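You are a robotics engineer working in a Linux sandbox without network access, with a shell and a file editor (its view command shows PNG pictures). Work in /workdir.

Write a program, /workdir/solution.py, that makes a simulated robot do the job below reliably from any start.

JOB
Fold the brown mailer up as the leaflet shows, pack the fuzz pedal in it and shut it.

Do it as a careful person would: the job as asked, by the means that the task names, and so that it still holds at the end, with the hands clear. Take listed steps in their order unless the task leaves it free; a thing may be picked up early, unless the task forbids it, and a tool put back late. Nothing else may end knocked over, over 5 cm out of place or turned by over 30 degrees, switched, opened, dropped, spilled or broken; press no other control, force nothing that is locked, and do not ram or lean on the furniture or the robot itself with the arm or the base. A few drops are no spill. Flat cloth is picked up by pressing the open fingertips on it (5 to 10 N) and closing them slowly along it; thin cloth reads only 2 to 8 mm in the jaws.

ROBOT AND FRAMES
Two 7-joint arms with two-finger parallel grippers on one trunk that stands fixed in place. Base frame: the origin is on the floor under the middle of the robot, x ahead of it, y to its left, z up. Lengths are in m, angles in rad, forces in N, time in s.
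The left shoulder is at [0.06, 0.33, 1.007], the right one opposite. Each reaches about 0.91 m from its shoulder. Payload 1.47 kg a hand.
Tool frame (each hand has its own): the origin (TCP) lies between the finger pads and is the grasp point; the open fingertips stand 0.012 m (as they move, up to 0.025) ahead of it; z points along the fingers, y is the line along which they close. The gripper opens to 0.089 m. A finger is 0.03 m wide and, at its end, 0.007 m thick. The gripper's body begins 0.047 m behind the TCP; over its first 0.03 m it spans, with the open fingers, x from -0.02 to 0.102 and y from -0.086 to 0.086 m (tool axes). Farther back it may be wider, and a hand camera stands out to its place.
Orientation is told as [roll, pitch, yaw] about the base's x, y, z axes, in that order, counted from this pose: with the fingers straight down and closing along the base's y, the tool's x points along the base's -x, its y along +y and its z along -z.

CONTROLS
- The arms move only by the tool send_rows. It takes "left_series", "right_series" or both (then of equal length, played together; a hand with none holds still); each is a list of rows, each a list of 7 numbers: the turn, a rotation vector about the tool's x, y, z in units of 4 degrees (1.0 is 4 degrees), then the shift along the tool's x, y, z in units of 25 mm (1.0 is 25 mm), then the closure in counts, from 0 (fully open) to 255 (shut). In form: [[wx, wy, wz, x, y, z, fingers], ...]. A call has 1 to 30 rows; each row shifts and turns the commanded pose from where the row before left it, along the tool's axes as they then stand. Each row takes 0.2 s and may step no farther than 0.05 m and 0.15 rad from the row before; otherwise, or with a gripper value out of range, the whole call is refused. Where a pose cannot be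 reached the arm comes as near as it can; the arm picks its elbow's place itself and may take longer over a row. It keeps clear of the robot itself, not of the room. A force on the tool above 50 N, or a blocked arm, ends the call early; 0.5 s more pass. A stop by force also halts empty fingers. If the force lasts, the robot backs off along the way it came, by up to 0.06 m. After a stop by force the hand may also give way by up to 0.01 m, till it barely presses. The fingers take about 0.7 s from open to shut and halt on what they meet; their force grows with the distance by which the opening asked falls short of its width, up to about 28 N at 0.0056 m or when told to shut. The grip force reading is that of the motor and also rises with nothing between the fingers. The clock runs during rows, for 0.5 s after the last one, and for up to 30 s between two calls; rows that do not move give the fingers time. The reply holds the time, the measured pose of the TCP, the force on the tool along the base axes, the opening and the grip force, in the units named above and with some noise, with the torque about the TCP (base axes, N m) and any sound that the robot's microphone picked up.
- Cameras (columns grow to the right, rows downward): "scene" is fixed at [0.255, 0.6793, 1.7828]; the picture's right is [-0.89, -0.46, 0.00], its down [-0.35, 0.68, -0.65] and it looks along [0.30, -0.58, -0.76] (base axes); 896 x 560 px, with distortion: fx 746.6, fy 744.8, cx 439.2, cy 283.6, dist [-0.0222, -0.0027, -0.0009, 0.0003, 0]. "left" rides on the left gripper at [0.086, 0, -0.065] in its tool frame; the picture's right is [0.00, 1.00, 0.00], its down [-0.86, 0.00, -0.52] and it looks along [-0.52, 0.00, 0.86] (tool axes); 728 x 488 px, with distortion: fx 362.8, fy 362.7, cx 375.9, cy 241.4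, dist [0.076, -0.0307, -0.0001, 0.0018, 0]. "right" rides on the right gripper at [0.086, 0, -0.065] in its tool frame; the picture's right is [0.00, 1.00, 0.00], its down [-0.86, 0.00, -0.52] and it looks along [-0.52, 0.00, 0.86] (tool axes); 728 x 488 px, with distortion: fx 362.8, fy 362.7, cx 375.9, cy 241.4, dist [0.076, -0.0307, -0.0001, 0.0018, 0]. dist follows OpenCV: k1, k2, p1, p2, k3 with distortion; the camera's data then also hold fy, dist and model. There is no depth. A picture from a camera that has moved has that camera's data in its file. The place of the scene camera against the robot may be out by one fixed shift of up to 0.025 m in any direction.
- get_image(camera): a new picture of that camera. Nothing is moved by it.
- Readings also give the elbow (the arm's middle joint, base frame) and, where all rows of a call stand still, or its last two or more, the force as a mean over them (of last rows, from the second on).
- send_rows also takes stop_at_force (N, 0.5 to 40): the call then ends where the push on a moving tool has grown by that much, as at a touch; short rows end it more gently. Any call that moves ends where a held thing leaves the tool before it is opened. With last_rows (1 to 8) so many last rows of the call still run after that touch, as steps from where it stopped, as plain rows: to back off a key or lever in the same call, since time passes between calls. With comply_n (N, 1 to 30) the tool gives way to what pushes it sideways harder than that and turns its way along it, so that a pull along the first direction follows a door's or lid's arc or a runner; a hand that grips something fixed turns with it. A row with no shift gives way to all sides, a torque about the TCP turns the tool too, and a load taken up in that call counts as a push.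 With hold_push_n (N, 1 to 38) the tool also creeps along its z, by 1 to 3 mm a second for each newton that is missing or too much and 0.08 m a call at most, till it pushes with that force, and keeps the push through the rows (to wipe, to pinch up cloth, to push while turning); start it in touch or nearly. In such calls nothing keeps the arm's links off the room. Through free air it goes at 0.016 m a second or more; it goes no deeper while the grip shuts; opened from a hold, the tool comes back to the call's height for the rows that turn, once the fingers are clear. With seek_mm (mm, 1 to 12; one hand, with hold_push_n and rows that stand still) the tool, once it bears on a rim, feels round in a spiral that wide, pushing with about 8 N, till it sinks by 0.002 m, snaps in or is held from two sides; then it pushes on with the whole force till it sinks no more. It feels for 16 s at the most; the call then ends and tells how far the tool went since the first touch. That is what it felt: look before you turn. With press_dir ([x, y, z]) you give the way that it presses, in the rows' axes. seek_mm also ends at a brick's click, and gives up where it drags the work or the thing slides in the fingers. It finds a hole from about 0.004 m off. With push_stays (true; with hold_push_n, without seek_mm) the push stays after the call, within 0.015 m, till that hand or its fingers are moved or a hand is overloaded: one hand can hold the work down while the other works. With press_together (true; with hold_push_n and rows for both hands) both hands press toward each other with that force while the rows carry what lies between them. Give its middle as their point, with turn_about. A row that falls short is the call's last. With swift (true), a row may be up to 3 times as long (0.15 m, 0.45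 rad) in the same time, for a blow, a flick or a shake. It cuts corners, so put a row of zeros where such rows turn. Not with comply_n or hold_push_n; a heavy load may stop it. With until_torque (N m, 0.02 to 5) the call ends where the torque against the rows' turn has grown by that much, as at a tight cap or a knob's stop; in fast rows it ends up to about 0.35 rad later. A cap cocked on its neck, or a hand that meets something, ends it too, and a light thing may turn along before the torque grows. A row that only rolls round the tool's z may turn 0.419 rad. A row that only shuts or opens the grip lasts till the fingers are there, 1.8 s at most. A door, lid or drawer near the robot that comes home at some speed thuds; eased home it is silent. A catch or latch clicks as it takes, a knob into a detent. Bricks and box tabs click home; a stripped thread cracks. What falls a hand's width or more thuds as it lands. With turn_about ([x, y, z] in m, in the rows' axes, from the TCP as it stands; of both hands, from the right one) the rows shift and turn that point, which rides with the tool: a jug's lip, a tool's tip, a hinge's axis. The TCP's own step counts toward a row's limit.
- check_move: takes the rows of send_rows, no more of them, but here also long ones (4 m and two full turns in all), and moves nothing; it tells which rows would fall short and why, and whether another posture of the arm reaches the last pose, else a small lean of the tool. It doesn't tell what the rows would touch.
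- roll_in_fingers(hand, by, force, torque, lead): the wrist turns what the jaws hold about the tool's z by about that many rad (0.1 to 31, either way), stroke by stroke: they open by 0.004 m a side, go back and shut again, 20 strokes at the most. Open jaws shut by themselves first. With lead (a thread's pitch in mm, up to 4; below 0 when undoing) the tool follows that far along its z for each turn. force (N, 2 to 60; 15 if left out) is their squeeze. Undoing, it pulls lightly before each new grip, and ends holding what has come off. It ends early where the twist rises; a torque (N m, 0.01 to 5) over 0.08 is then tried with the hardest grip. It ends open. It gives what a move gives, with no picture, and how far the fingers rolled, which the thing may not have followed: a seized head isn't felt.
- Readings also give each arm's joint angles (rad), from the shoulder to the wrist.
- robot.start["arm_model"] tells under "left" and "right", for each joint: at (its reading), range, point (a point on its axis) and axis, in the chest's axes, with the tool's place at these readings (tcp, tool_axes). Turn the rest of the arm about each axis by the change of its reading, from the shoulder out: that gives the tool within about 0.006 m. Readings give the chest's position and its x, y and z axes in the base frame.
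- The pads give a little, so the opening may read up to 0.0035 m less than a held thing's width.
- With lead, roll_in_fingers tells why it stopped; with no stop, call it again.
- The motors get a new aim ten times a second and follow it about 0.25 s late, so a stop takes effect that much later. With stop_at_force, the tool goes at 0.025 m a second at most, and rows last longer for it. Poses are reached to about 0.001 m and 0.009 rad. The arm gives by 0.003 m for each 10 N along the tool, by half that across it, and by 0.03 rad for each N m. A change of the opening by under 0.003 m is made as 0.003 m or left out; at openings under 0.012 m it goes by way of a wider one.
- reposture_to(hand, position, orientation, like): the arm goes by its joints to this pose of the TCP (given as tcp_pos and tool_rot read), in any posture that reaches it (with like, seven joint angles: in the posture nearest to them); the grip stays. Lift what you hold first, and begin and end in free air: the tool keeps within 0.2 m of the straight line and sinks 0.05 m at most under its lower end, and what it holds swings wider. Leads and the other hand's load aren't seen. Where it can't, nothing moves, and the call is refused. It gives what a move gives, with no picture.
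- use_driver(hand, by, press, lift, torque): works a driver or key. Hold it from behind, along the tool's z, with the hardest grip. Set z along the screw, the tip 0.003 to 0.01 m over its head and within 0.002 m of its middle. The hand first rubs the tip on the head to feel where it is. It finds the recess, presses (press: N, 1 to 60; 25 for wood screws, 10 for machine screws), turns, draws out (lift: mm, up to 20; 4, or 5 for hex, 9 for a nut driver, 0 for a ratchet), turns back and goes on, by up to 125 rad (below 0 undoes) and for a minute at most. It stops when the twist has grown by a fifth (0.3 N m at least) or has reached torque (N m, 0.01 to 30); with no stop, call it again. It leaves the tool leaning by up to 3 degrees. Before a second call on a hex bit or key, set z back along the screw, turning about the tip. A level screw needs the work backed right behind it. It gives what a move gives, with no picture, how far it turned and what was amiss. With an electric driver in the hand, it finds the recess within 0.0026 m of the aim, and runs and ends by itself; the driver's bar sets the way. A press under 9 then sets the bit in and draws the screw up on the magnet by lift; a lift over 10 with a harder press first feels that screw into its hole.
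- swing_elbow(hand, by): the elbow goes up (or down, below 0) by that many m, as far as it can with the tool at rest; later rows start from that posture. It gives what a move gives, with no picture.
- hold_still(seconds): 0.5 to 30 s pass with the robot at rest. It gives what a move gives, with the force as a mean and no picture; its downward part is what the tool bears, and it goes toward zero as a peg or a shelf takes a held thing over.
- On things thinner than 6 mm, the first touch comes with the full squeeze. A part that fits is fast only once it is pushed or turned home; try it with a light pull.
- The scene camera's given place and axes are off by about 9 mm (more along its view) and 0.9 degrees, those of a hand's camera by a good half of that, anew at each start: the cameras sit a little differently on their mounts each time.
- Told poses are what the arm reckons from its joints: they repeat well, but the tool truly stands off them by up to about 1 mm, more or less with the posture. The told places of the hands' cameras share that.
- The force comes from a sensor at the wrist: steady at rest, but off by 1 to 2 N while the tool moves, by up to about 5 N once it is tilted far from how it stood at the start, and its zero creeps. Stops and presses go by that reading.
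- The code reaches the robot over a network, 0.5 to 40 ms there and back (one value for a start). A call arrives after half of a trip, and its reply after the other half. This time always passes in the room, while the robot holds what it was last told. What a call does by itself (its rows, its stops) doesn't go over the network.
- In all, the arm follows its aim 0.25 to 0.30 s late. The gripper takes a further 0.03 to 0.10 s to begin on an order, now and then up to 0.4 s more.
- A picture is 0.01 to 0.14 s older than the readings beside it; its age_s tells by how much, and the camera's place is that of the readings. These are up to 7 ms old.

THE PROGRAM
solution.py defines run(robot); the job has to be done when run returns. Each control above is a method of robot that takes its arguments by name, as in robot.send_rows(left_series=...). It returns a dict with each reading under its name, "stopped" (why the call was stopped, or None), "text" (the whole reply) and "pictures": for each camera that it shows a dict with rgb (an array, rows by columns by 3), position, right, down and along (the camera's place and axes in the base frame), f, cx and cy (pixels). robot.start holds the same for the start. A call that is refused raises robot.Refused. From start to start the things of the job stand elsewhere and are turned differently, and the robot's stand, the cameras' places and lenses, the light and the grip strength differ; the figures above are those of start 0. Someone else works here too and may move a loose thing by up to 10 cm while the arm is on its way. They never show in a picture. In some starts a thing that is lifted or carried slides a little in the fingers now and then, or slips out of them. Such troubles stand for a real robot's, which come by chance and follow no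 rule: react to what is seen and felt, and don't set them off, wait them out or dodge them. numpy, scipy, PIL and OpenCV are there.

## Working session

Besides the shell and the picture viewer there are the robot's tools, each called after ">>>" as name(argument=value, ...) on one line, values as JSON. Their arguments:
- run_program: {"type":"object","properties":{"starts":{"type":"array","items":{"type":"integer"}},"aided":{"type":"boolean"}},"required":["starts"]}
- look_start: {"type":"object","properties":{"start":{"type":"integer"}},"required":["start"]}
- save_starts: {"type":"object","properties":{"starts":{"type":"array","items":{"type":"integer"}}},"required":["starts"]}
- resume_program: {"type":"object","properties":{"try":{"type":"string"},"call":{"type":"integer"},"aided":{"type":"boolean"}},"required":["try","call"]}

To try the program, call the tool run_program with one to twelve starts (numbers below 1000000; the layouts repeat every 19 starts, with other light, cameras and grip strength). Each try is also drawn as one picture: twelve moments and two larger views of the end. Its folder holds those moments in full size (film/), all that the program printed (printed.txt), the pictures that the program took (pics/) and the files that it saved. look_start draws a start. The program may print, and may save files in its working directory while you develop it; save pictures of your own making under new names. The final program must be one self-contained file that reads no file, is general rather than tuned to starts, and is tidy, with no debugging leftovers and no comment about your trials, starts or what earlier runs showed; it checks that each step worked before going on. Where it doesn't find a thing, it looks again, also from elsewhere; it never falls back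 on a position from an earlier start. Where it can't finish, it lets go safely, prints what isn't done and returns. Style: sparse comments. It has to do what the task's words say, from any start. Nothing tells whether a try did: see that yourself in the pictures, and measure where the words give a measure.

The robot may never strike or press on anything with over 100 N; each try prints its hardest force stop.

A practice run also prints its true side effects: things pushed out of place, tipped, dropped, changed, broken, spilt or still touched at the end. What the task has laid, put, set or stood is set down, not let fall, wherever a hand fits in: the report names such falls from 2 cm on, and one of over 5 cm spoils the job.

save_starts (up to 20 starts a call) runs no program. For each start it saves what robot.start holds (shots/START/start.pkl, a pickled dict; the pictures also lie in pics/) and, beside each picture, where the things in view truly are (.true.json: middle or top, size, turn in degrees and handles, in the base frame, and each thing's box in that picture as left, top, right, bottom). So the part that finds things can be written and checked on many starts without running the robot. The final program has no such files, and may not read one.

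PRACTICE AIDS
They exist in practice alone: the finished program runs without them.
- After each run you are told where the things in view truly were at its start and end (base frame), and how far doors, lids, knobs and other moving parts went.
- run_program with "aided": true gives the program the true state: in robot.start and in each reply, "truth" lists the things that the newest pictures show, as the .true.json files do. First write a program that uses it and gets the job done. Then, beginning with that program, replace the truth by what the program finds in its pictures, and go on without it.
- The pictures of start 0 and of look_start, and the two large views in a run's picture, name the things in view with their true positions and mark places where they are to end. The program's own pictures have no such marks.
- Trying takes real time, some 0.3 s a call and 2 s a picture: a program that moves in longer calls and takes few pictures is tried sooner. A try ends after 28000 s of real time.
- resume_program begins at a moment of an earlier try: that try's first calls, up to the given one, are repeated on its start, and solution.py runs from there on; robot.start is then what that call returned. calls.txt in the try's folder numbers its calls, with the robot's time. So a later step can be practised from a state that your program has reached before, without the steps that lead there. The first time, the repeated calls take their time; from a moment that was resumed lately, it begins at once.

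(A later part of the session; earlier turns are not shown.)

```bash
cd /workdir; cat dev/mj.py dev/t1.py; for e in 6 7 9 11 12; do echo "--- e$e"; cat dev/e$e.py; done; cat dev/vis.py; ls runs | tail -5; ls start0/pics
```

```text
"""rough offline stand-in: python dev/mj.py prog.py"""
import numpy as np, mujoco, pickle, cv2, sys
from scipy.spatial.transform import Rotation as Rot
exec(open('/workdir/dev/core.py').read()); exec(open('/workdir/dev/kin.py').read())
EAR=[(0,-25),(41,-25),(41,10),(15,26),(0,26)]
WING=[(0,3),(14,5),(28,12),(39,24),(46.5,40),(46.5,63),(12,79),(0,79)]
rect=lambda a,b,c,d:[(a,c),(b,c),(b,d),(a,d)]
def panels():
    P={'front wall':('floor',(0,-44),(-1,0),[rect(-73.3,73.3,-99.5,-45.5)],147),'back wall':('floor',(0,44),(1,0),[rect(-73.3,73.3,45.5,99)],147),
       'lid':('back wall',(0,99),(1,0),[rect(-66,66,100,184)],132),'tuck flap':('lid',(0,184),(1,0),[[(-61,185),(61,185),(61,212),(55,225),(43,230),(-43,230),(-55,225),(-61,212)]],122)}
    for s,n in((1,'right'),(-1,'left')):
        m=lambda poly:[(s*u,v) for u,v in poly]; ax=(0,-s)
        P[n+' outer wall']=('floor',(75.5*s,0),ax,[m(rect(76,131,-45.7,45.7))],88)
        P[n+' wall top']=(n+' outer wall',(131*s,0),ax,[m(rect(131,137.2,-44,44))],88)
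        P[n+' inner wall']=(n+' wall top',(137.2*s,0),ax,[m([(137.2,-41.5),(191,-38.5),(191,38.5),(137.2,41.5)]),m(rect(191,194.3,-9,9))],83)
        P[n+' front ear']=('front wall',(72.3*s,-70),ax,[m([(72.5+a,-72.5-b) for a,b in EAR])],50)
        P[n+' back ear']=('back wall',(72.3*s,70),ax,[m([(72.5+a,72.5+b) for a,b in EAR])],50)
        P[n+' lid wing']=('lid',(64.5*s,140),ax,[m([(64.5+a,99+b) for a,b in WING])],76)
    return P
FLOOR=[rect(-67.5,67.5,-44,44)]+[rect(*sorted((s*67.5,s*75.5)),*sorted((t*10.5,t*44))) for s in(1,-1) for t in(1,-1)]+[rect(*sorted((s*71.5,s*75.5)),-10.5,10.5) for s in(1,-1)]
def build(x,y,yaw,edge,pedal):
    P=panels(); meshes=[]
    def mesh(name,pts): meshes.append(f'<mesh name="m{len(meshes)}" vertex="{" ".join("%.5f"%(c/1000) for p in pts for c in p)}"/>'); return f'<geom name="{name}#{len(meshes)}" type="mesh" mesh="m{len(meshes)-1}" '
    def geoms(n,polys,o): return ''.join(mesh(n,[(u-o[0],v-o[1],z) for u,v in p for z in(-1.5,1.5)])+'density="150"/>' for p in polys)
    def kids(n,o): return ''.join(f'<body name="{k}" pos="{(h[0]-o[0])/1000} {(h[1]-o[1])/1000} 0"><joint name="{k}" axis="{a[0]} {a[1]} 0" armature="2e-5" damping="0.002" frictionloss="{w*0.00008}"/>'+geoms(k,g,h)+kids(k,h)+'</body>' for k,(p,h,a,g,w) in P.items() if p==n)
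    box=f'<body name="floor" pos="{x} {y} 0.7316" euler="0 0 {yaw}"><freejoint/>'+geoms('floor',FLOOR,(0,0))+kids('floor',(0,0))+'</body>'
    hands=eq=act=''
    for i,h in enumerate(HANDS):
        c=f'contype="{2<<i}" conaffinity="{1|(4>>i)}" mass="0.05"/>'
        cube=lambda n,x0,x1,y0,y1,d0,d1: mesh(h+' '+n,[(x,y,24.4-d) for x in(x0,x1) for y in(y0,y1) for d in(d0,d1)])+c
        prof=lambda n,s,pts: mesh(h+' '+n,[(x,s*y,24.4-d) for x in(-15,15) for y,d in pts])+c
        f=''.join(f'<body name="{h}{s}"><joint name="{h}{s}" type="slide" axis="0 {s} 0" damping="30" armature="0.3"/>'+prof('tip',s,[(0,0),(4.5,0),(6,2),(6,40),(0,40)])+prof('finger',s,[(1,9),(6,9),(12,12),(12,48),(1,48)])+prof('LINK',s,[(10,46),(14,46),(48,62),(48,75),(10,75)])+'</body>' for s in(1,-1))
        hands+=f'<body name="{h}" pos="0.4 {0.3-0.6*i} 1.1"><freejoint name="{h}"/><inertial pos="0 0 0" mass="1" diaginertia="0.01 0.01 0.01"/>'+cube('BODY',-27,27,-55,55,72,130)+cube('WRIST',-38,38,-42,42,130,300)+cube('BOX',-60,-27,-18,18,110,155)+cube('CAM',72,108,-17,17,90,125)+cube('CAMARM',27,80,-8,8,125,160)+f+'</body>'
        eq+=f'<joint joint1="{h}1" joint2="{h}-1"/><exclude body1="{h}1" body2="{h}-1"/>'
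        act+=f'<position name="{h}" joint="{h}1" kp="10000" forcerange="-56 56"/>'
    ex=''.join('<exclude'+e.split('/>')[0]+'/>' for e in eq.split('<exclude')[1:]); eq=''.join('<joint'+e.split('/>')[0]+' solref="0.004 1"/>' for e in eq.split('<joint')[1:])
    return mujoco.MjModel.from_xml_string(f'''<mujoco><option timestep="0.002" integrator="implicitfast" cone="elliptic" impratio="3"><flag multiccd="enable"/></option><default><geom friction="0.4" solref="0.005 1" solimp="0.97 0.995 0.001"/></default><asset>{"".join(meshes)}</asset><worldbody>
    <geom name="table#" type="box" size="0.4 0.6 0.02" pos="{edge+0.4} 0.2 0.71"/>{box}
    <body name="pedal" pos="{pedal[0]} {pedal[1]} 0.7456" euler="0 0 {pedal[2]}"><freejoint/><geom name="pedal#" type="box" size="0.046 0.022 0.0155" mass="0.15" friction="0.7"/></body>{hands}</worldbody><contact>{ex}</contact><equality>{eq}</equality><actuator>{act}</actuator></mujoco>'''),P
def seg(a,b,c,d):
    t=np.linspace(0,1,8)[:,None]; return np.linalg.norm((a+t*(b-a))[:,None]-(c+t*(d-c))[None],axis=2).min()
class Fake:
    class Refused(Exception): pass
    def __init__(s,x=0.39,y=-0.03,yaw=-90,edge=0.33,pedal=(0.633,-0.2,-163),angles={},noise=0,seed=0,start=0):
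        s.m,s.P=build(x,y,yaw,edge,pedal); s.d=mujoco.MjData(s.m); m,d=s.m,s.d
        st=pickle.load(open(f'/workdir/shots/{start}/start.pkl','rb')); s.st0={k:st[k] for k in('arm_model','chest position')}
        s.arm={h:Arm(st['arm_model'][h],np.array(st['chest position'])) for h in HANDS}; s.q={h:np.array(st[h+'_joint angles']) for h in HANDS}
        s.cmd={h:[np.array(st[h+'_tcp_pos']),rot_of(st[h+'_tool_rot']),0] for h in HANDS}
        s.j=np.array([m.joint(k).id for k in s.P]); s.a=m.jnt_qposadr[s.j]; s.My=np.array([p[4] for p in s.P.values()])*0.0012
        s.peak=np.zeros(len(s.j)); s.set=np.zeros(len(s.j)); s.rng=np.random.default_rng(seed); s.noise=noise
        for i,k in enumerate(s.P):
            if k in angles: a=angles[k]; a=a if isinstance(a,tuple) else (a,a,2*abs(a)); d.qpos[s.a[i]]=rad(a[0]); s.set[i]=rad(a[1]); s.peak[i]=rad(a[2])
        for h in HANDS:
            a=m.jnt_qposadr[m.joint(h).id]; p,R,g=s.cmd[h]; d.qpos[a:a+3]=p; d.qpos[a+3:a+7]=np.roll(Rot.from_matrix(R).as_quat(),1)
            for t in(1,-1): d.qpos[m.jnt_qposadr[m.joint(f'{h}{t}').id]]=0.0444
            va=m.jnt_dofadr[m.joint(h).id]; m.dof_damping[va:va+3]=120; m.dof_damping[va+3:va+6]=1.5
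        s.names=[m.geom(i).name.split('#')[0] for i in range(m.ngeom)]; s.F={}; s.hits={}; s.quiet=False; s.frames=[]
        mujoco.mj_forward(m,d); s.run({},0.5); s.start=s.reply()
    def width(s,h): return 2*s.d.qpos[s.m.jnt_qposadr[s.m.joint(h+'1').id]]
    def shift(s,h): w=max(s.width(h),0)*1000; return (24.4-(12.3+np.sqrt(55.0**2-(w/2-9)**2)-42.04))/1000
    def pose(s,h): b=s.d.body(h); R=b.xmat.reshape(3,3).copy(); return b.xpos+R[:,2]*s.shift(h),R
    def run(s,goal,T):
        m,d=s.m,s.d; n=int(T/0.004); c0={h:list(s.cmd[h]) for h in HANDS}; rv={h:rotvec(c0[h][1].T@goal[h][1]) for h in goal}
        ids={h:m.body(h).id for h in HANDS}
        for i in range(1,n+1):
            for k,h in enumerate(HANDS):
                if h in goal: a=np.linalg.norm(rv[h]); s.cmd[h]=[c0[h][0]+(goal[h][0]-c0[h][0])*i/n,c0[h][1]@rodrigues(rv[h]/(a+1e-12),a*i/n),c0[h][2]+np.clip(goal[h][2]-c0[h][2],-i*1.5,i*1.5)]
                p,R,g=s.cmd[h]; b=ids[h]; R0=d.xmat[b].reshape(3,3); e=p-d.xpos[b]-R0[:,2]*s.shift(h); E=R@R0.T
                s.F[h]=-2200*e; d.xfrc_applied[b,:3]=2200*e+vec(0,0,9.81*m.body_subtreemass[b]); d.xfrc_applied[b,3:]=30*0.5*vec(E[2,1]-E[1,2],E[0,2]-E[2,0],E[1,0]-E[0,1])
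                d.ctrl[k]=0.0444*(1-g/255) if g<254 else -0.003*(s.width(h)>0.0005)
            th=d.qpos[s.a]; s.peak=np.maximum(s.peak,abs(th)); e=np.maximum(rad(13),0.5*s.peak); s.set=np.clip(s.set,th-e,th+e)
            m.jnt_stiffness[s.j]=s.My*np.interp(s.peak,[1.2,2.4],[1,0.75])/e; m.qpos_spring[s.a]=s.set
            mujoco.mj_step(m,d,2)
            if i%10==0:
                f=np.zeros(6)
                for c in range(d.ncon):
                    a,b=s.names[d.contact[c].geom1],s.names[d.contact[c].geom2]
                    if not(a.islower() and b.islower()) or ('table' in a and ('tip' in b or 'finger' in b)):
                        mujoco.mj_contactForce(m,d,c,f); s.hits[a+'~'+b]=max(s.hits.get(a+'~'+b,0),f[0])
    def kin(s,goal):
        for h in goal:
            q,e=s.arm[h].ik(*goal[h][:2],s.q[h],14,0.3); s.q[h]=q
            if e>0.002: s.hits[h+' REACH mm']=max(s.hits.get(h+' REACH mm',0),e*1000)
            if abs(q[6])>2.95: s.hits[h+' Q7']=max(s.hits.get(h+' Q7',0),abs(q[6]))
        L={}
        for h in HANDS:
            p,R,P,A=s.arm[h].fk(s.q[h]); L[h]=[(P[3],P[5]),(P[5],p-0.25*R[:,2]),(p-0.25*R[:,2],p-0.14*R[:,2])]; w=p-0.25*R[:,2]
            if h in goal and np.linalg.norm(w-P[1])<0.27: s.hits[h+' FOLDED cm']=max(s.hits.get(h+' FOLDED cm',0),27-100*np.linalg.norm(w-P[1]))
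        g=min(seg(*a,*b) for a in L['left'] for b in L['right'])
        if g<0.13: s.hits['ARMS within 13, cm']=max(s.hits.get('ARMS within 13, cm',0),13-100*g)
    def truth(s):
        d=s.d; o=[]
        for n,k in(('brown mailer','floor'),('fuzz pedal','pedal')):
            R=d.body(k).xmat.reshape(3,3); o.append({'name':n,'centre':np.round(d.body(k).xpos,4).tolist(),'yaw':np.degrees(np.arctan2(R[1,0],R[0,0])),'tilt':round(np.degrees(np.arccos(min(1,R[2,2]))))})
        e=s.rng.uniform(-1,1,3)*s.noise/1000*vec(1,1,0); o[0]['centre']=(o[0]['centre']+e).round(4).tolist()
        for i,k in enumerate(s.P): o.append({'name':'brown mailer '+k,'now':np.degrees(d.qpos[s.a[i]]),'pivot':d.body(k).xpos+e})
        return o
    def reply(s,stopped=None):
        r=dict(s.st0,time_s=round(s.d.time,1),stopped=stopped,truth=s.truth(),text='',pictures={})
        for h in HANDS:
            p,R=s.pose(h); r.update({h+'_tcp_pos':p,h+'_tool_rot':rpy_of(R),h+'_contact_force':s.F[h].round(1),h+'_grip_width':round(s.width(h),4),h+'_joint angles':s.q[h],h+'_torque':np.zeros(3)})
        if s.hits and not s.quiet: print('   !!',', '.join(f'{k} {v:.1f}' for k,v in s.hits.items()))
        s.hits={}
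        return r
    def send_rows(s,left_series=None,right_series=None,stop_at_force=None,**k):
        S={h:r for h,r in zip(HANDS,(left_series,right_series)) if r}; F0=dict(s.F); stop=None
        for i in range(len(next(iter(S.values())))):
            goal={}
            for h,r in S.items():
                r=np.array(r[i]); p,R,g=s.cmd[h]; assert np.linalg.norm(r[3:6])<=2.001 and np.linalg.norm(r[:3])*rad(4)<=0.1501
                goal[h]=(p+R@r[3:6]*0.025,R@turn(r[:3],rad(4)),r[6])
            s.kin(goal)
            if stop_at_force:
                c0={h:list(s.cmd[h]) for h in S}; n=int(max(np.linalg.norm(goal[h][0]-c0[h][0]) for h in S)/0.0008)+1
                for j in range(1,n+1):
                    s.run({h:(c0[h][0]+(goal[h][0]-c0[h][0])*j/n,c0[h][1]@turn(rotvec(c0[h][1].T@goal[h][1]),j/n),goal[h][2]) for h in S},max(0.2/n,0.06))
                    if max(np.linalg.norm(s.F[h]-F0[h]) for h in S)>stop_at_force+2: stop='touch'; break
            else: s.run(goal,0.2)
            if max(np.linalg.norm(s.F[h]) for h in S)>60: stop='force'; s.hits['FORCE STOP']=60
            if stop: break
        s.run({h:tuple(s.cmd[h][:2])+(goal[h][2],) for h in S},0.5)
        if stop:
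            for h in S: s.cmd[h][:2]=s.pose(h)
        return s.reply(stop)
    def hold_still(s,seconds): s.run({},seconds); return s.reply()
    def get_image(s,camera): return {'truth':s.truth(),'pictures':{camera:None}}
    def snap(s,tag='',views=((-60,25),(0,0))):
        from scipy.spatial import ConvexHull
        m,d=s.m,s.d; c=d.body('floor').xpos+vec(0,0,0.07); out=[]
        for az,el in views:
            V=turn(Z,rad(az-90))@turn(X,rad(90-el)); im=np.full((300,330,3),255,np.uint8); faces=[]
            for g in range(1,m.ngeom):
                k=m.geom_dataid[g]; v=m.mesh_vert[m.mesh_vertadr[k]:][:m.mesh_vertnum[k]] if k>=0 else np.array([[a,b,e] for a in(-1,1) for b in(-1,1) for e in(-1,1)])*m.geom_size[g]
                w=(v@d.geom_xmat[g].reshape(3,3).T+d.geom_xpos[g]-c)@V; n=s.names[g]
                hand=n.split()[-1] in('tip','finger') or not n.islower()
                faces.append((w[:,2].mean(),cv2.convexHull(np.int32(w[:,:2]*(900,-900)+(165,170))),((90,60,60) if 'left' in n else (60,60,110)) if hand else (0,120,255) if n=='pedal' else (110,160,200)))
            for z,p,col in sorted(faces,key=lambda f:f[0]):
                ov=im.copy(); cv2.fillPoly(ov,[p],col); im=cv2.addWeighted(ov,0.55,im,0.45,0); cv2.polylines(im,[p],True,(0,0,0),1)
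            cv2.putText(im,tag,(3,12),0,0.45,(0,0,255),1); out.append(im)
        s.frames.append(np.hstack(out))
    def save(s,name='/workdir/dbg/mj.png',cols=2):
        f=s.frames+[s.frames[0]*0]*(-len(s.frames)%cols); cv2.imwrite(name,np.vstack([np.hstack(f[i:i+cols]) for i in range(0,len(f),cols)]))
exec(open('/workdir/dev/mj.py').read())
for n in ('aid','prim','dbg','e6'): exec(open(f'/workdir/dev/{n}.py').read())
import time; t=time.time()
r=Fake(); run(r); print(time.time()-t); r.snap('end'); r.save()
--- e6
def hop(b,h,goal,z=0.86):
    p,R=b.cmd[h]
    if p[2]<z: b.go(h,(vec(p[0],p[1],z),R))
    up=(vec(goal[0][0],goal[0][1],max(z,goal[0][2])),*goal[1:])
    b.go(h,*b.round_way(h,up),goal)
def run(robot):
    b=Bot(robot); b.look('scene'); f=true_frame(b)
    RT=lean(-35,18,Y); RL=lean(-45,0,-Y); RP=lean(0,-30,X)
    hop(b,'left',f.tool((-30,78,40),RT),0.80)
    press(b,'left',f,-30,78,RT,deep=10); A(b,'hold','left'); f=true_frame(b)
    T=lambda a: f.tool(touch(vec(0,44,1.5),-Y,Z,143.5,a,RP,18),RP)
    b.go('right',f.tool((0,-100,120),RP),f.tool((0,-140,40),RP),f.tool((0,-135,-25),RP),T(-3),v=0.15)
    b.go('right',*[T(a) for a in range(0,91,5)],v=0.1,rest=2); A(b,f'trick','right','left')
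    b.go('right',*[T(a) for a in range(85,29,-5)],v=0.15); p,R=b.cmd['right']; b.go('right',(p-0.04*f.R[:,1],R),rest=2); A(b,'let go','right','left')
    b.go('right',f.tool((60,-150,100),RP))
    p,R=b.cmd['left']; b.go('left',(p+0.02*Z,R),(p+0.16*Z,R),v=0.1); b.look('scene'); A(b,'free')
    RF=lean(-20,0,-X)
    hop(b,'left',f.tool((-30,15,100),RF),0.88); press(b,'left',f,-30,22,RF,deep=9); b.look('scene'); A(b,'floor','left'); f=true_frame(b)
    RP=lean(15,-30,X)
    T=lambda a: f.tool(touch(vec(30,-44,1.5),-Y,Z,55.5,a,RP,14),RP)
    b.go('right',f.tool((30,-140,40),RP),f.tool((30,-135,-25),RP),T(-8),v=0.15)
    b.go('right',*[T(a) for a in range(-5,151,5)],v=0.06,rest=2); A(b,f'front','right','left')
    b.go('right',*[T(a) for a in range(150,59,-5)],v=0.1,rest=2); A(b,'rest')
    rise(b,'right',0.08); b.go('right',f.tool((120,-50,150),lean(15,0,X)))
    rise(b,'left',0.1); b.go('left',f.tool((-125,-5,110),RF))
    hop(b,'left',f.tool((-122,-5,60),RL),0.86); press(b,'left',f,-118,-5,RL,deep=10); b.look('scene'); A(b,'side hold','left'); f=true_frame(b)
    RB=lean(20,0,X); a0=things(b)['brown mailer back wall']['now']
    T=lambda a: f.tool(touch(vec(0,44,1.5),Y,Z,186,a,RB,22),RB)
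    p=T(a0-8); q=p[0]+0.02*f.R[:,1]
    b.go('right',(vec(q[0],q[1],0.93),p[1]),(q,p[1]),p); A(b,'behind','right')
    for top in (100,140,150):
        b.go('right',*[T(a) for a in np.arange(a0,top+1,5)],v=0.1,rest=2); A(b,f'back {top}','right','left'); a0=top
    b.look('scene')
    b.go('right',*[T(a) for a in range(150,59,-5)],v=0.15,rest=2); A(b,'rest')
    rise(b,'right',0.05); b.look('scene')
--- e7
def ear(b,h,f,su,sv,tops,R):
    th=things(b); wall=th.get('brown mailer '+('front' if sv<0 else 'back')+' wall',{'now':75})['now']
    def E(a):
        e=vec(su*np.cos(rad(a)),-sv*np.sin(rad(a)),0); n=vec(su*np.sin(rad(a)),sv*np.cos(rad(a)),0)
        P=PROFILE[:48]@R.T
        return f.tool(vec(su*72,sv*46,11)+26*e+n*(1.5-(P@n).min()),R)
    p=E(-25); q=p[0]-0.05*p[1][:,2]
    hop(b,h,(q,p[1],255),0.85); b.go(h,p); A(b,'ear start',h); last=-25
    for top in tops:
        b.go(h,*[E(a) for a in range(last+5,top+1,5)],v=0.06,rest=2); A(b,f'ear {top}',h); last=top
    b.go(h,*[E(a) for a in range(top,top-51,-10)],v=0.1); p,R=b.cmd[h]; b.go(h,(p+0.07*Z,R)); b.look('scene'); A(b,'rest')
def run(robot):
    b=Bot(robot); b.look('scene'); f=true_frame(b)
    RL=lean(-45,0,-Y); RP=lean(0,-30,X)
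    b.go('right',f.tool((0,-120,200),lean(0,0,X)))
    rise(b,'left',0.05); press(b,'left',f,-45,18,RL,deep=10,high=60); A(b,'floor','left'); f=true_frame(b)
    T=lambda a: f.tool(touch(vec(15,-44,1.5),-Y,Z,55.5,a,RP,14),RP)
    b.go('right',f.tool((15,-125,60),RP),f.tool((15,-125,-25),RP),T(-8),v=0.15); A(b,'below')
    b.go('right',*[T(a) for a in range(-5,96,5)],v=0.06); R=RP
    RP=lean(10,-25,X)
    b.go('right',*[T(a) for a in range(100,151,5)],v=0.06,rest=2); A(b,f'front','right','left')
    b.go('right',*[T(a) for a in range(150,59,-5)],v=0.1,rest=2); A(b,'rest')
    rise(b,'right',0.08); b.go('right',f.tool((160,-60,120),lean(15,0,X))); b.look('scene'); f=true_frame(b)
    RR=lean(45,0,-Y)
    ear(b,'right',f,1,-1,(60,100,130),RR); f=true_frame(b)
    b.go('right',f.tool((170,40,70),RR))
    ear(b,'right',f,1,1,(60,100,130),RR)
    b.look('right')
--- e9
def run(robot):
    b=Bot(robot); b.look('scene')
    b.go('right',(vec(0.45,-0.3,0.9),b.cmd['right'][1],255))
    RG=lean(-25,0,-X); a=68
    up=lambda f,dz: Frame(f.o+dz*Z,f.yaw)
    f=Frame((0.45,-0.03,0.73),rad(-90))
    b.go('left',wall_grip(f,-30,a,RG,0),wall_grip(up(f,0.055),-30,a-10,RG,0),v=0.1,rest=2); b.look('scene'); A(b,'lifted','left')
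    RS=lean(35,0,-Y)
    T=lambda a,R=RS,lap=28: f.tool(touch(vec(75.5,0,1.5),X,Z,119,a,R,lap),R)
    b.go('right',f.tool((225,0,12),RS)); b.go('right',T(20),v=0.08); A(b,'under','right')
    b.go('left',wall_grip(up(f,0.01),-30,a-5,RG,0),*[wall_grip(up(f,-0.004),-30,x,RG,0) for x in (a,(a+90)/2,90)],v=0.05,rest=2); A(b,'down','left','right')
    last=20
    for top in (40,60,80,95):
        b.go('right',*[T(x,lean(np.interp(x,[40,90],[35,20]),0,-Y),np.interp(x,[20,60],[28,20])) for x in range(last+5,top+1,5)],v=0.08,rest=2); A(b,f'side {top}','right','left'); last=top
    R=lean(0,0,-Y)
    b.go('right',f.tool((62,0,100),lean(15,0,-Y)),f.tool((45,0,88),R),v=0.05,rest=2); A(b,'over','right','left')
    def J(ua,z,w): return f.tool((ua+w/2,0,z),R,counts(w),ahead(w))
    b.go('right',*[J(45,88,w) for w in range(5,51,5)],rest=2); A(b,'open','right')
    for ua,z,w in ((38,72,50),(38,57,50),(40,45,50),(42,35,48),(48,25,38),(56,20,26),(62,20,16),(72.5,20,0)):
        b.go('right',J(ua,z,w),v=0.03,rest=4); A(b,f'roll {ua} {z} {w} w={b.st["right_grip_width"]}','right')
    b.look('right')
    b.go('right',J(57,20,30),rest=4); b.go('right',J(57,90,30)); A(b,'off'); b.look('scene'); b.look('right')
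--- e11
def run(robot):
    b=Bot(robot); b.look('scene'); f=true_frame(b); A(b,'start')
    f=Frame((0.449,-0.03,0.73),rad(-90))
    p,R=b.cmd['left']; b.go('left',(p-0.008*Z,R),v=0.03,rest=2); A(b,'pressed','left')
    RB=lean(25,0,X)
    T=lambda a: f.tool(touch(vec(35,44,1.5),Y,Z,186,a,RB,22),RB)
    b.go('right',f.tool((200,0,100),b.cmd['right'][1] if 0 else lean(0,0,-Y),255))
    b.go('right',*b.round_way('right',f.tool((220,0,150),RB)))
    b.go('right',f.tool((150,170,220),RB),f.tool((35,170,200),RB),T(55),v=0.15); A(b,'behind','right')
    for a in (75,85,95,105,115):
        b.go('right',T(a-5),T(a),v=0.05,rest=2); A(b,f'push {a}','right')
    b.go('right',*[T(a) for a in range(110,54,-5)],v=0.1,rest=2); A(b,'released','right')
    b.go('right',*[T(a) for a in range(60,116,5)],v=0.1,rest=2); A(b,'again','right')
    for v,z in ((10,130),(25,105),(15,95),(20,80)):
        b.go('right',f.tool((35,v,z),RB),v=0.05,rest=2); A(b,f'push {v},{z}','right')
    b.go('right',f.tool((35,15,135),RB),*[T(a) for a in range(100,54,-5)],v=0.1,rest=2); A(b,'released','right')
    b.go('right',f.tool((150,170,220),RB),f.tool((220,0,150),RB))
    RR=lean(0,0,-Y)
    b.go('right',*b.round_way('right',f.tool((72,0,130),RR,140)))
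    b.go('right',f.tool((72,0,25),RR,140),v=0.1); b.go('right',f.tool((72,0,25),RR,255),rest=3); A(b,'side pinched','right','left')
    RG=lean(-25,0,-X); up=lambda f,dz: Frame(f.o+dz*Z,f.yaw); g=up(f,-0.011)
    for a in (85,80,70,60,70,80,85,90,92):
        p,R,_=wall_grip(f,-30,a,RG,0); p=p+turn(Y,rad(a-90))@vec(0,0,-0.011)
        b.go('left',(p,R),v=0.03,rest=3); A(b,f'front {a} T={np.round(b.st["left_torque"],2)}','left')
--- e12
def run(robot):
    b=Bot(robot); b.look('scene'); A(b,'start')
    f=Frame((0.448,-0.03,0.73),rad(-90))
    RB=lean(25,0,X)
    b.go('right',f.tool((150,170,220),RB),f.tool((220,0,150),RB))
    p,R=b.cmd['left']; b.go('left',(p,R,150),rest=3); p,R=b.cmd['left']; b.go('left',(p-0.06*R[:,2],R),(vec(0.40,0.2,0.9),R))
    b.look('scene'); f=true_frame(b)
    b.go('right',wall_grip(f,30,90,RB,30,r=90)); b.go('right',wall_grip(f,30,90,RB,30),v=0.08); b.go('right',wall_grip(f,30,90,RB,0),rest=4); A(b,'pinch','right')
    RE=lambda a: lean(-38,0,-Y)
    corner(b,'left',f,vec(-72,-45,14),-X,Y,Z,RE,(100,135))
    corner(b,'left',f,vec(-72,45,14),-X,-Y,Z,lambda a: lean(-40,np.interp(a,[20,90],[0,-20]),-Y),(40,100,130))
    roll(b,f,-1,90); b.look('scene')
    RL=lean(-20,-15,-Y)
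    T=lambda a: f.tool(touch(vec(-25,44,57),-Y,Z,131,a,RL,20),RL)
    b.go('left',f.tool((-40,-30,175),RL,255),T(65))
    for a in (95,110,125,140,150):
        b.go('left',T(a-10),T(a-5),T(a),v=0.06,rest=2); A(b,f'lid back {a-90}','left')
    b.go('left',*[T(a) for a in range(150,79,-10)],v=0.1,rest=2); b.look('scene'); A(b,'rest')
import numpy as np, cv2
def project(pic,P):
    P=np.asarray(P,float); d=P-pic['position']
    z=d@pic['along']; x=d@pic['right']/z; y=d@pic['down']/z
    k1,k2,p1,p2,k3=pic['dist']; r2=x*x+y*y; s=1+r2*(k1+r2*(k2+r2*k3))
    u=x*s+2*p1*x*y+p2*(r2+2*x*x); v=y*s+p1*(r2+2*y*y)+2*p2*x*y
    return np.stack([pic['f']*u+pic['cx'],pic['fy']*v+pic['cy']],-1)
def ortho(pic,o,ax,ay,xs,ys):
    G=o+xs[None,:,None]*ax+ys[:,None,None]*ay
    uv=project(pic,G).astype(np.float32)
    return cv2.remap(np.ascontiguousarray(pic['rgb'][...,::-1]),uv[...,0],uv[...,1],cv2.INTER_CUBIC)
def grid(im,xs,ys,step=0.02,col=(0,255,255)):
    im=im.copy(); ov=im.copy()
    for k in range(-30,30):
        i=np.argmin(abs(xs-k*step))
        if abs(xs[i]-k*step)<4e-4: cv2.line(ov,(i,0),(i,len(ys)),col,1); cv2.putText(im,str(round(k*step*1000)),(i+2,12),0,0.4,col,1)
        i=np.argmin(abs(ys-k*step))
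        if abs(ys[i]-k*step)<4e-4: cv2.line(ov,(0,i),(len(xs),i),col,1); cv2.putText(im,str(round(k*step*1000)),(2,i-2),0,0.4,col,1)
    return cv2.addWeighted(im,0.8,ov,0.2,0)
026_start0
027_start0
028_start0
029_start0
030_start0
000_left.json
000_left.png
000_right.json
000_right.png
000_scene.json
000_scene.png
```

View /workdir/start0/pics/000_scene.png

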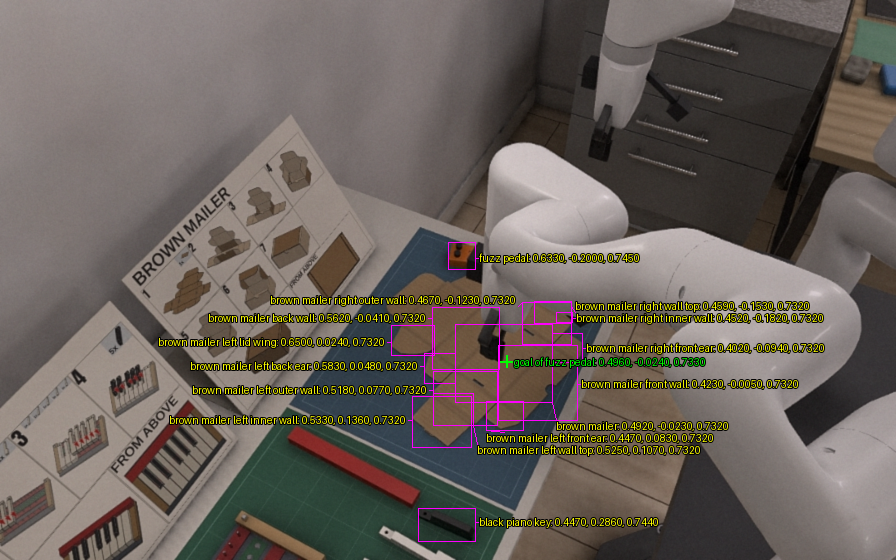

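```bash
cd /workdir; python - <<'E'
import json,glob
for s in range(19):
    th={}
    for f in glob.glob(f'shots/{s}/pics/*.true.json'):
        t=json.load(open(f)); t=t['things'] if isinstance(t,dict) else t
        for x in t: th[x['name']]=x
    m=th.get('brown mailer'); p=th.get('fuzz pedal')
    print(s, m and (m['centre'][:2],m['yaw']), p and (p['centre'],p['yaw']), [k for k in th if 'mailer' not in k and 'fuzz' not in k])
E
ls runs/030_start0 runs/030_start0/*/ | head -40; tail -30 runs/030_start0/printed.txt; cat dev/top.py
```

```text
0 ([0.492, -0.023], -104.0) ([0.633, -0.2, 0.745], -163.0) ['black piano key']
1 ([0.459, 0.183], -73.0) ([0.682, 0.021, 0.745], 100.0) ['black piano key', 'g piano key', 'key rail', 'e piano key']
2 ([0.529, 0.031], 141.0) ([0.624, -0.17, 0.745], 11.0) ['black piano key', 'key rail', 'g piano key']
3 ([0.465, 0.074], -96.0) ([0.713, -0.08, 0.745], -161.0) ['black piano key', 'g piano key', 'key rail', 'e piano key']
4 ([0.563, 0.05], -114.0) ([0.676, -0.148, 0.745], 35.0) ['black piano key', 'g piano key', 'e piano key']
5 ([0.481, -0.064], -78.0) ([0.608, -0.153, 0.748], 12.0) ['key rail']
6 ([0.534, 0.036], -63.0) ([0.727, -0.124, 0.745], 114.0) ['black piano key', 'g piano key', 'key rail', 'e piano key']
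7 ([0.583, 0.098], -55.0) ([0.644, -0.131, 0.745], 76.0) ['black piano key', 'g piano key', 'e piano key', 'key rail', 'b piano key']
8 ([0.532, 0.079], -10.0) ([0.771, 0.002, 0.745], -41.0) ['black piano key', 'key rail', 'g piano key']
9 ([0.574, 0.036], -61.0) ([0.769, -0.068, 0.745], -4.0) ['black piano key']
10 ([0.493, -0.113], -102.0) ([0.707, -0.193, 0.748], -35.0) ['black piano key']
11 ([0.478, 0.186], 147.0) ([0.588, -0.091, 0.745], -22.0) ['black piano key']
12 ([0.567, 0.166], 149.0) ([0.773, -0.009, 0.745], -16.0) ['black piano key']
13 ([0.488, -0.015], -78.0) ([0.597, -0.142, 0.747], 108.0) ['key rail', 'black piano key']
14 ([0.483, 0.05], -23.0) ([0.582, -0.154, 0.745], -1.0) ['key rail', 'black piano key']
15 ([0.522, -0.043], 32.0) ([0.79, -0.04, 0.745], 100.0) ['black piano key', 'key rail']
16 ([0.513, 0.227], -97.0) ([0.596, 0.067, 0.745], 15.0) ['black piano key']
17 ([0.537, -0.11], -98.0) ([0.686, -0.204, 0.748], -141.0) ['black piano key', 'g piano key', 'key rail']
18 ([0.528, 0.082], -70.0) ([0.656, -0.048, 0.745], 100.0) ['black piano key']
runs/030_start0:
calls.txt
film
film.png
pics
printed.txt
solution.py

runs/030_start0/film/:
00_255s.png
01_269s.png
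02_280s.png
03_286s.png
04_302s.png
05_314s.png
06_314s.png
07_330s.png
08_351s.png
09_357s.png
10_371s.png
11_371s.png

runs/030_start0/pics/:
187_scene.json
187_scene.png
191_scene.json
191_scene.png
203_scene.json
203_scene.png
212_scene.json
212_scene.png
227_scene.json
227_scene.png
235_scene.json
235_scene.png
[1] start: F=90 B=91 L=10 T=2 lF=-4 rF=89 rB=89 rO=90 rT=81 rI=99 box=448,-30,732/-90/0 
[8] pinch: rW=5 box=451,-31,732/-91/0 rF=0.1,-0.3,-0.6 
[11] ear start: lF=-0.2,0.1,-0.3 
[12] ear 100: lF=95 box=451,-32,732/-91/0 lF=-0.9,2.2,-0.9 
[13] ear 135: lF=131 box=451,-31,732/-91/0 lF=0.6,1.8,-0.3 
[16] rest: lF=68 
[19] ear start: lF=-0.3,-0.1,-0.3 
[20] ear 40: lW=6 lB=31 box=449,-30,732/-90/0 lF=2.5,0.2,-0.3 
[21] ear 100: lW=76 lB=96 box=452,-33,732/-91/1 lF=1.1,2.8,-0.2 
[22] ear 130: lW=85 lB=107 box=452,-34,732/-92/1 lF=0.7,4.6,0.4 
[25] rest: lW=44 lB=56 box=451,-31,732/-91/0 
[26] lifted: box=451,-31,787/-91/0 rF=0.0,-0.4,-0.9 
[29] under: lF=-0.3,0.3,-0.1 
[31] down: B=89 lO=8 box=451,-31,732/-91/0 rF=0.0,-1.8,-0.3 lF=-0.2,1.4,-0.5 stopped in row 5 (right hand): the force on the tool changed by as much as was asked; the commanded pose now lies on the row's line, as far along as the tool got
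[32] side: B=87 L=4 lW=87 box=452,-32,732/-91/1 lF=-1.1,0.9,-0.2 rF=1.1,-2.2,1.8 
[34] open: B=88 L=6 lW=129 box=451,-31,732/-91/1 lF=-0.9,0.6,-0.5 
[35] down: B=84 L=20 lW=101 lO=0 box=453,-32,732/-92/0 lF=-4.8,0.8,10.4 
[36] roll w=0.0031: B=80 L=31 lW=92 lF=92 box=453,-32,732/-91/0 lF=-8.4,1.4,16.8 
[38] off: B=88 L=11 T=-1 lW=74 lF=68 box=451,-31,732/-91/0 
[41] lid back 5: L=-1 lF=-1.1,0.3,0.0 
[42] lid back 20: B=86 L=-14 lF=-1.5,0.1,-0.2 
[43] lid back 35: B=83 L=-26 lF=-1.6,0.3,0.2 
[44] lid back 50: L=-41 lF=-1.4,0.7,0.6 
[45] lid back 60: L=-52 lF=-1.0,0.1,0.8 
[47] rest: B=88 L=-25 
import pickle,json,numpy as np,cv2,sys
sys.path.insert(0,'dev'); from vis import *
xs=np.arange(0.55,-0.5,-0.0035); ys=np.arange(1.0,0.15,-0.0035); out=[]
for k in range(19):
    st=pickle.load(open(f'shots/{k}/start.pkl','rb')); im=None
    for cam in ('scene','left','right'):
        pic={a:(np.array(b) if isinstance(b,list) else b) for a,b in st['pictures'][cam].items()}
        o=ortho(pic,np.array([0,0,0.73]),np.array([0,1.,0]),np.array([1.,0,0]),xs,ys)
        if im is None: im=o
        else:
            g=cv2.cvtColor(im,cv2.COLOR_BGR2HSV); G=np.array([0,0,0.73])+xs[None,:,None]*np.array([0,1.,0])+ys[:,None,None]*np.array([1.,0,0])
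            d=G-pic['position']; ok=(d@pic['along']>0.75*np.linalg.norm(d,axis=2))&(o.max(2)>45)
            h=cv2.cvtColor(o,cv2.COLOR_BGR2HSV)
            m=ok&(g[...,1]<45)&(h[...,1]>60); im[m]=o[m]
    for x in (0.3,0.4,0.6,0.8): cv2.line(im,(0,int((1-x)/0.0035)),(400,int((1-x)/0.0035)),(0,255,255) if x==0.3 else (0,140,140),1)
    for y in (-0.2,0,0.2): cv2.line(im,(int((0.55-y)/0.0035),0),(int((0.55-y)/0.0035),400),(0,255,255) if y==0 else (0,140,140),1)
    cv2.putText(im,str(k),(4,18),0,0.6,(0,0,255),2); out.append(im)
out.append(out[0]*0)
cv2.imwrite('dbg/top.png',np.vstack([np.hstack(out[i:i+5]) for i in range(0,20,5)]))
```

View /workdir/dbg/top.png

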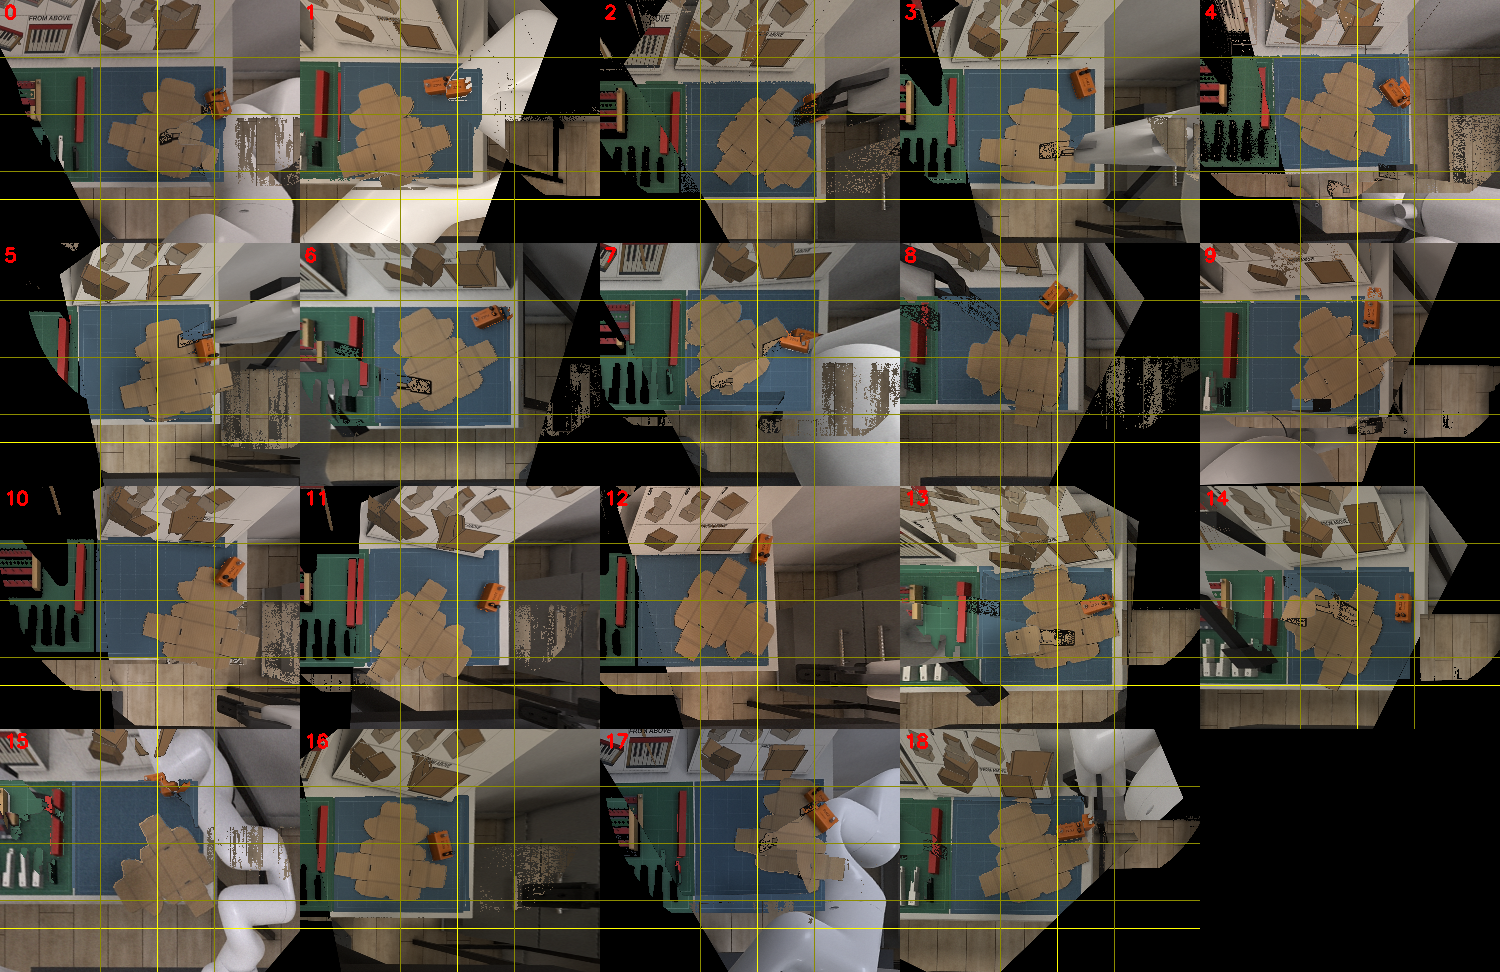

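```bash
cd /workdir; python - <<'E'
import json
t=json.load(open('shots/3/pics/000_scene.true.json'))
print(type(t), list(t.keys()) if isinstance(t,dict) else '')
for x in (t['things'] if isinstance(t,dict) else t):
    if x['name'] in ('brown mailer','fuzz pedal','brown mailer lid','brown mailer tuck flap','brown mailer right inner wall') or 'goal' in x['name']: print(x)
if isinstance(t,dict):
    for k in t:
        if k!='things': print(k,t[k])
E
ls -t dbg | head -30; ls runs/027_start0/pics | head -30
```

```text
<class 'dict'> ['time_s', 'things']
{'name': 'brown mailer', 'centre': [0.465, 0.074, 0.731], 'size': [0.151, 0.088, 0.003], 'yaw': -96.0, 'tilt': 0, 'foot_top_z': [0.73, 0.733], 'box': [444, 337, 546, 434]}
{'name': 'fuzz pedal', 'centre': [0.713, -0.08, 0.745], 'size': [0.092, 0.044, 0.031], 'yaw': -161.0, 'tilt': 0, 'foot_top_z': [0.73, 0.761], 'box': [319, 250, 384, 283]}
{'name': 'brown mailer lid', 'centre': [0.606, 0.059, 0.731], 'moves': 'turns', 'axis': [-0.11, -0.99, 0.0], 'pivot': [0.564, 0.063, 0.731], 'now': -0.0, 'shut_open': [90.0, 0.0], 'box': [343, 309, 441, 394]}
time_s 0.0
top.png
mj.png
a.png
f.png
g.png
o.png
l008.png
l006.png
l004.png
all_scene.png
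144_scene.json
144_scene.png
147_scene.json
147_scene.png
167_right.json
167_right.png
170_scene.json
170_scene.png
171_right.json
171_right.png
```

View /workdir/dbg/l008.png

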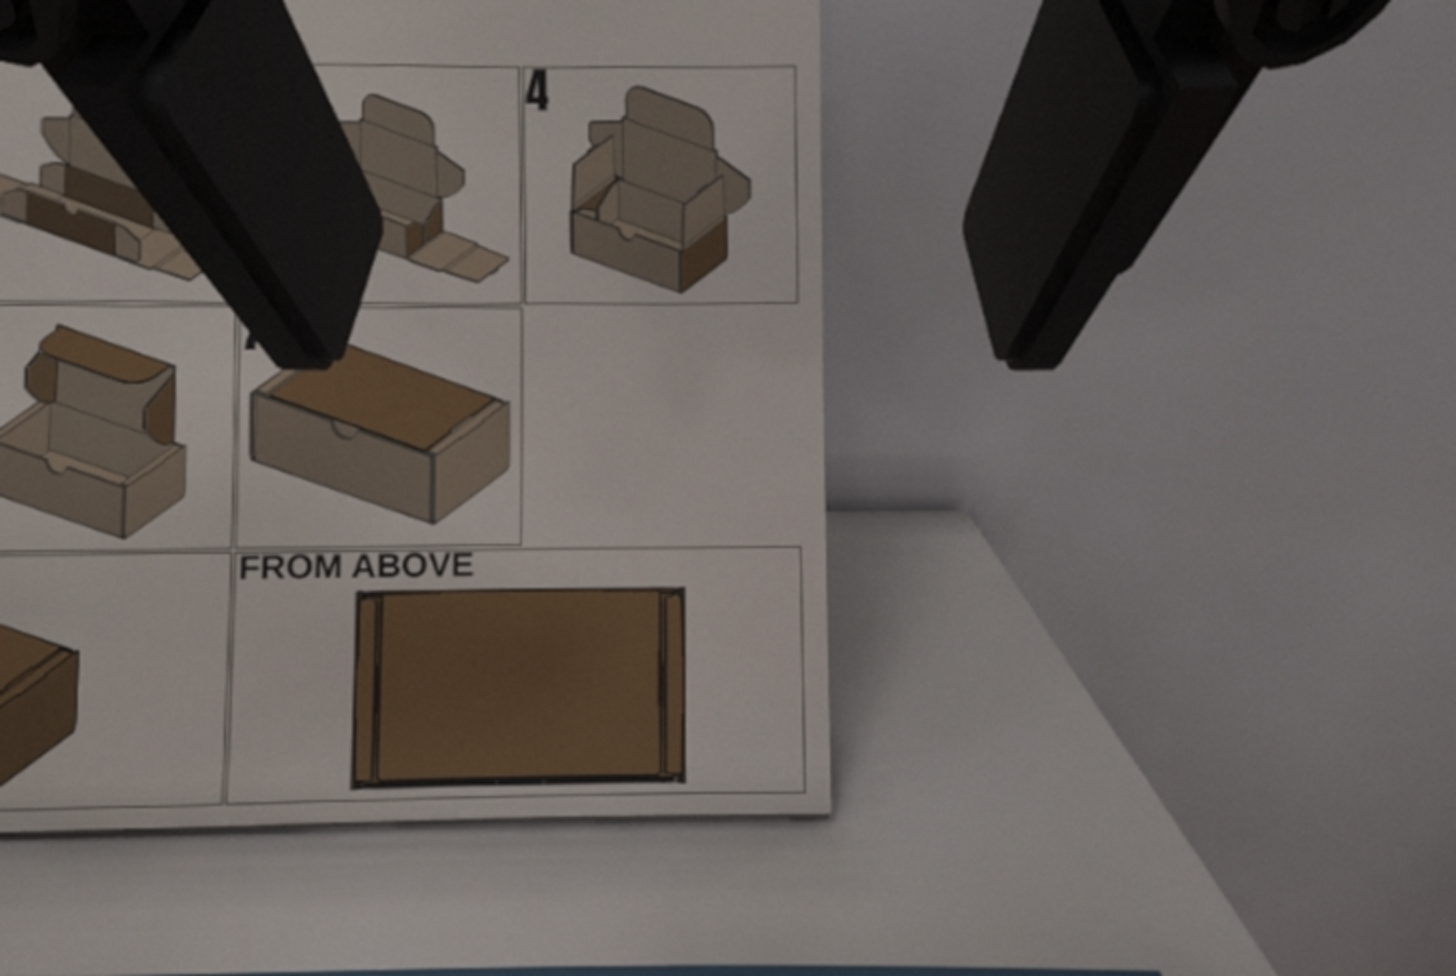

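View /workdir/runs/027_start0/pics/171_right.png

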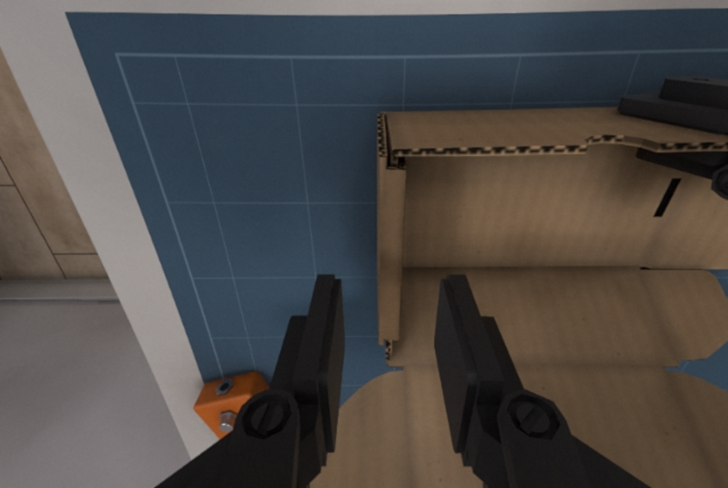

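```bash
cd /workdir; cat dev/e5.py | head -30; python - <<'E'
import pickle,numpy as np
st=pickle.load(open('shots/0/start.pkl','rb')); m=st['arm_model']['right']
print(np.round(m['range'],2).tolist()); P=np.array(m['point']); print(np.round(P,3).tolist(), m['tcp'])
print(np.linalg.norm(P[3]-P[1]),np.linalg.norm(P[5]-P[3]),np.linalg.norm(np.array(m['tcp'])-P[5]))
print([k for k in st]); print({k:(v if k!='rgb' else v.shape) for k,v in st['pictures']['left'].items()})
E
```

```text
def run(robot):
    b=Bot(robot); b.look('scene'); f=true_frame(b)
    RL=lean(-40,0,-Y); RP=lean(0,-30,X)
    T=lambda a: f.tool(touch(vec(35,-44,1.5),-Y,Z,55.5,a,RP,14),RP)
    for k,wait in enumerate((0,0,0,10,30)):
        b.go('right',*[T(a) for a in range(85,146,5)],v=0.06,rest=2); A(b,f'front','right')
        if wait: b.call('hold_still',seconds=wait); A(b,'held','right')
        b.go('right',*[T(a) for a in range(145,79,-5)],v=0.1,rest=2); A(b,'rest')
    for top in (165,175):
        b.go('right',*[T(a) for a in range(85,top+1,5)],v=0.06,rest=2); A(b,f'front {top}','right')
        b.go('right',*[T(a) for a in range(top,84,-5)],v=0.1,rest=2); A(b,'rest')
    rise(b,'right',0.06); f=true_frame(b)
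    RE=lean(15,-10,X)
    def E(a,r=30):
        e=vec(np.cos(rad(a)),np.sin(rad(a)),0); n=vec(e[1],-e[0],0)
        return f.tool(vec(72,-48,30)+r*e+n*(2+15*abs(n[0])+10*abs(n[1])),RE)
    p=E(-20); b.go('right',(p[0]+0.06*Z,p[1]),p); A(b,'ear start','right')
    last=-20
    for top in (90,140,160,175):
        b.go('right',*[E(a) for a in range(last+5,top+1,5)],v=0.06,rest=2); A(b,f'ear {top}','right')
        last=top-85
        b.go('right',*[E(a) for a in range(top,last-1,-5)],v=0.1,rest=2); A(b,'rest')
    b.look('scene'); b.look('left'); b.look('right')
[[-3.05, 3.05], [-2.02, 2.06], [-3.05, 3.05], [-0.05, 3.16], [-3.05, 3.05], [-1.66, 3.11], [-3.05, 3.05]]
[[0.06, -0.33, 0.0], [0.06, -0.33, 0.0], [0.003, -0.452, 0.26], [0.051, -0.439, 0.277], [0.379, -0.315, 0.28], [0.379, -0.315, 0.28], [0.448, -0.283, 0.183]] [0.4483, -0.2826, 0.0335]
0.29767809795146166 0.3512250845255789 0.25816930491443013
['stopped', 'text', 'time_s', 'left_tcp_pos', 'left_tool_rot', 'left_contact_force', 'left_torque', 'left_grip_width', 'left_grip_force', 'left_joint angles', 'left_elbow', 'right_tcp_pos', 'right_tool_rot', 'right_contact_force', 'right_torque', 'right_grip_width', 'right_grip_force', 'right_joint angles', 'right_elbow', 'chest position', 'chest axes', 'pictures', 'arm_model']
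{'position': array([0.3644, 0.1023, 1.0629]), 'right': array([-3.e-04,  1.e+00, -4.e-04]), 'down': array([8.559e-01, 4.000e-04, 5.171e-01]), 'along': array([ 5.171e-01, -3.000e-04, -8.559e-01]), 'f': 362.8, 'cx': 375.9, 'cy': 241.4, 'fy': 362.7, 'dist': array([ 0.076 , -0.0307, -0.0001,  0.0018,  0.    ]), 'model': 'radial', 'age_s': 0.124, 'rgb': (488, 728, 3)}
```

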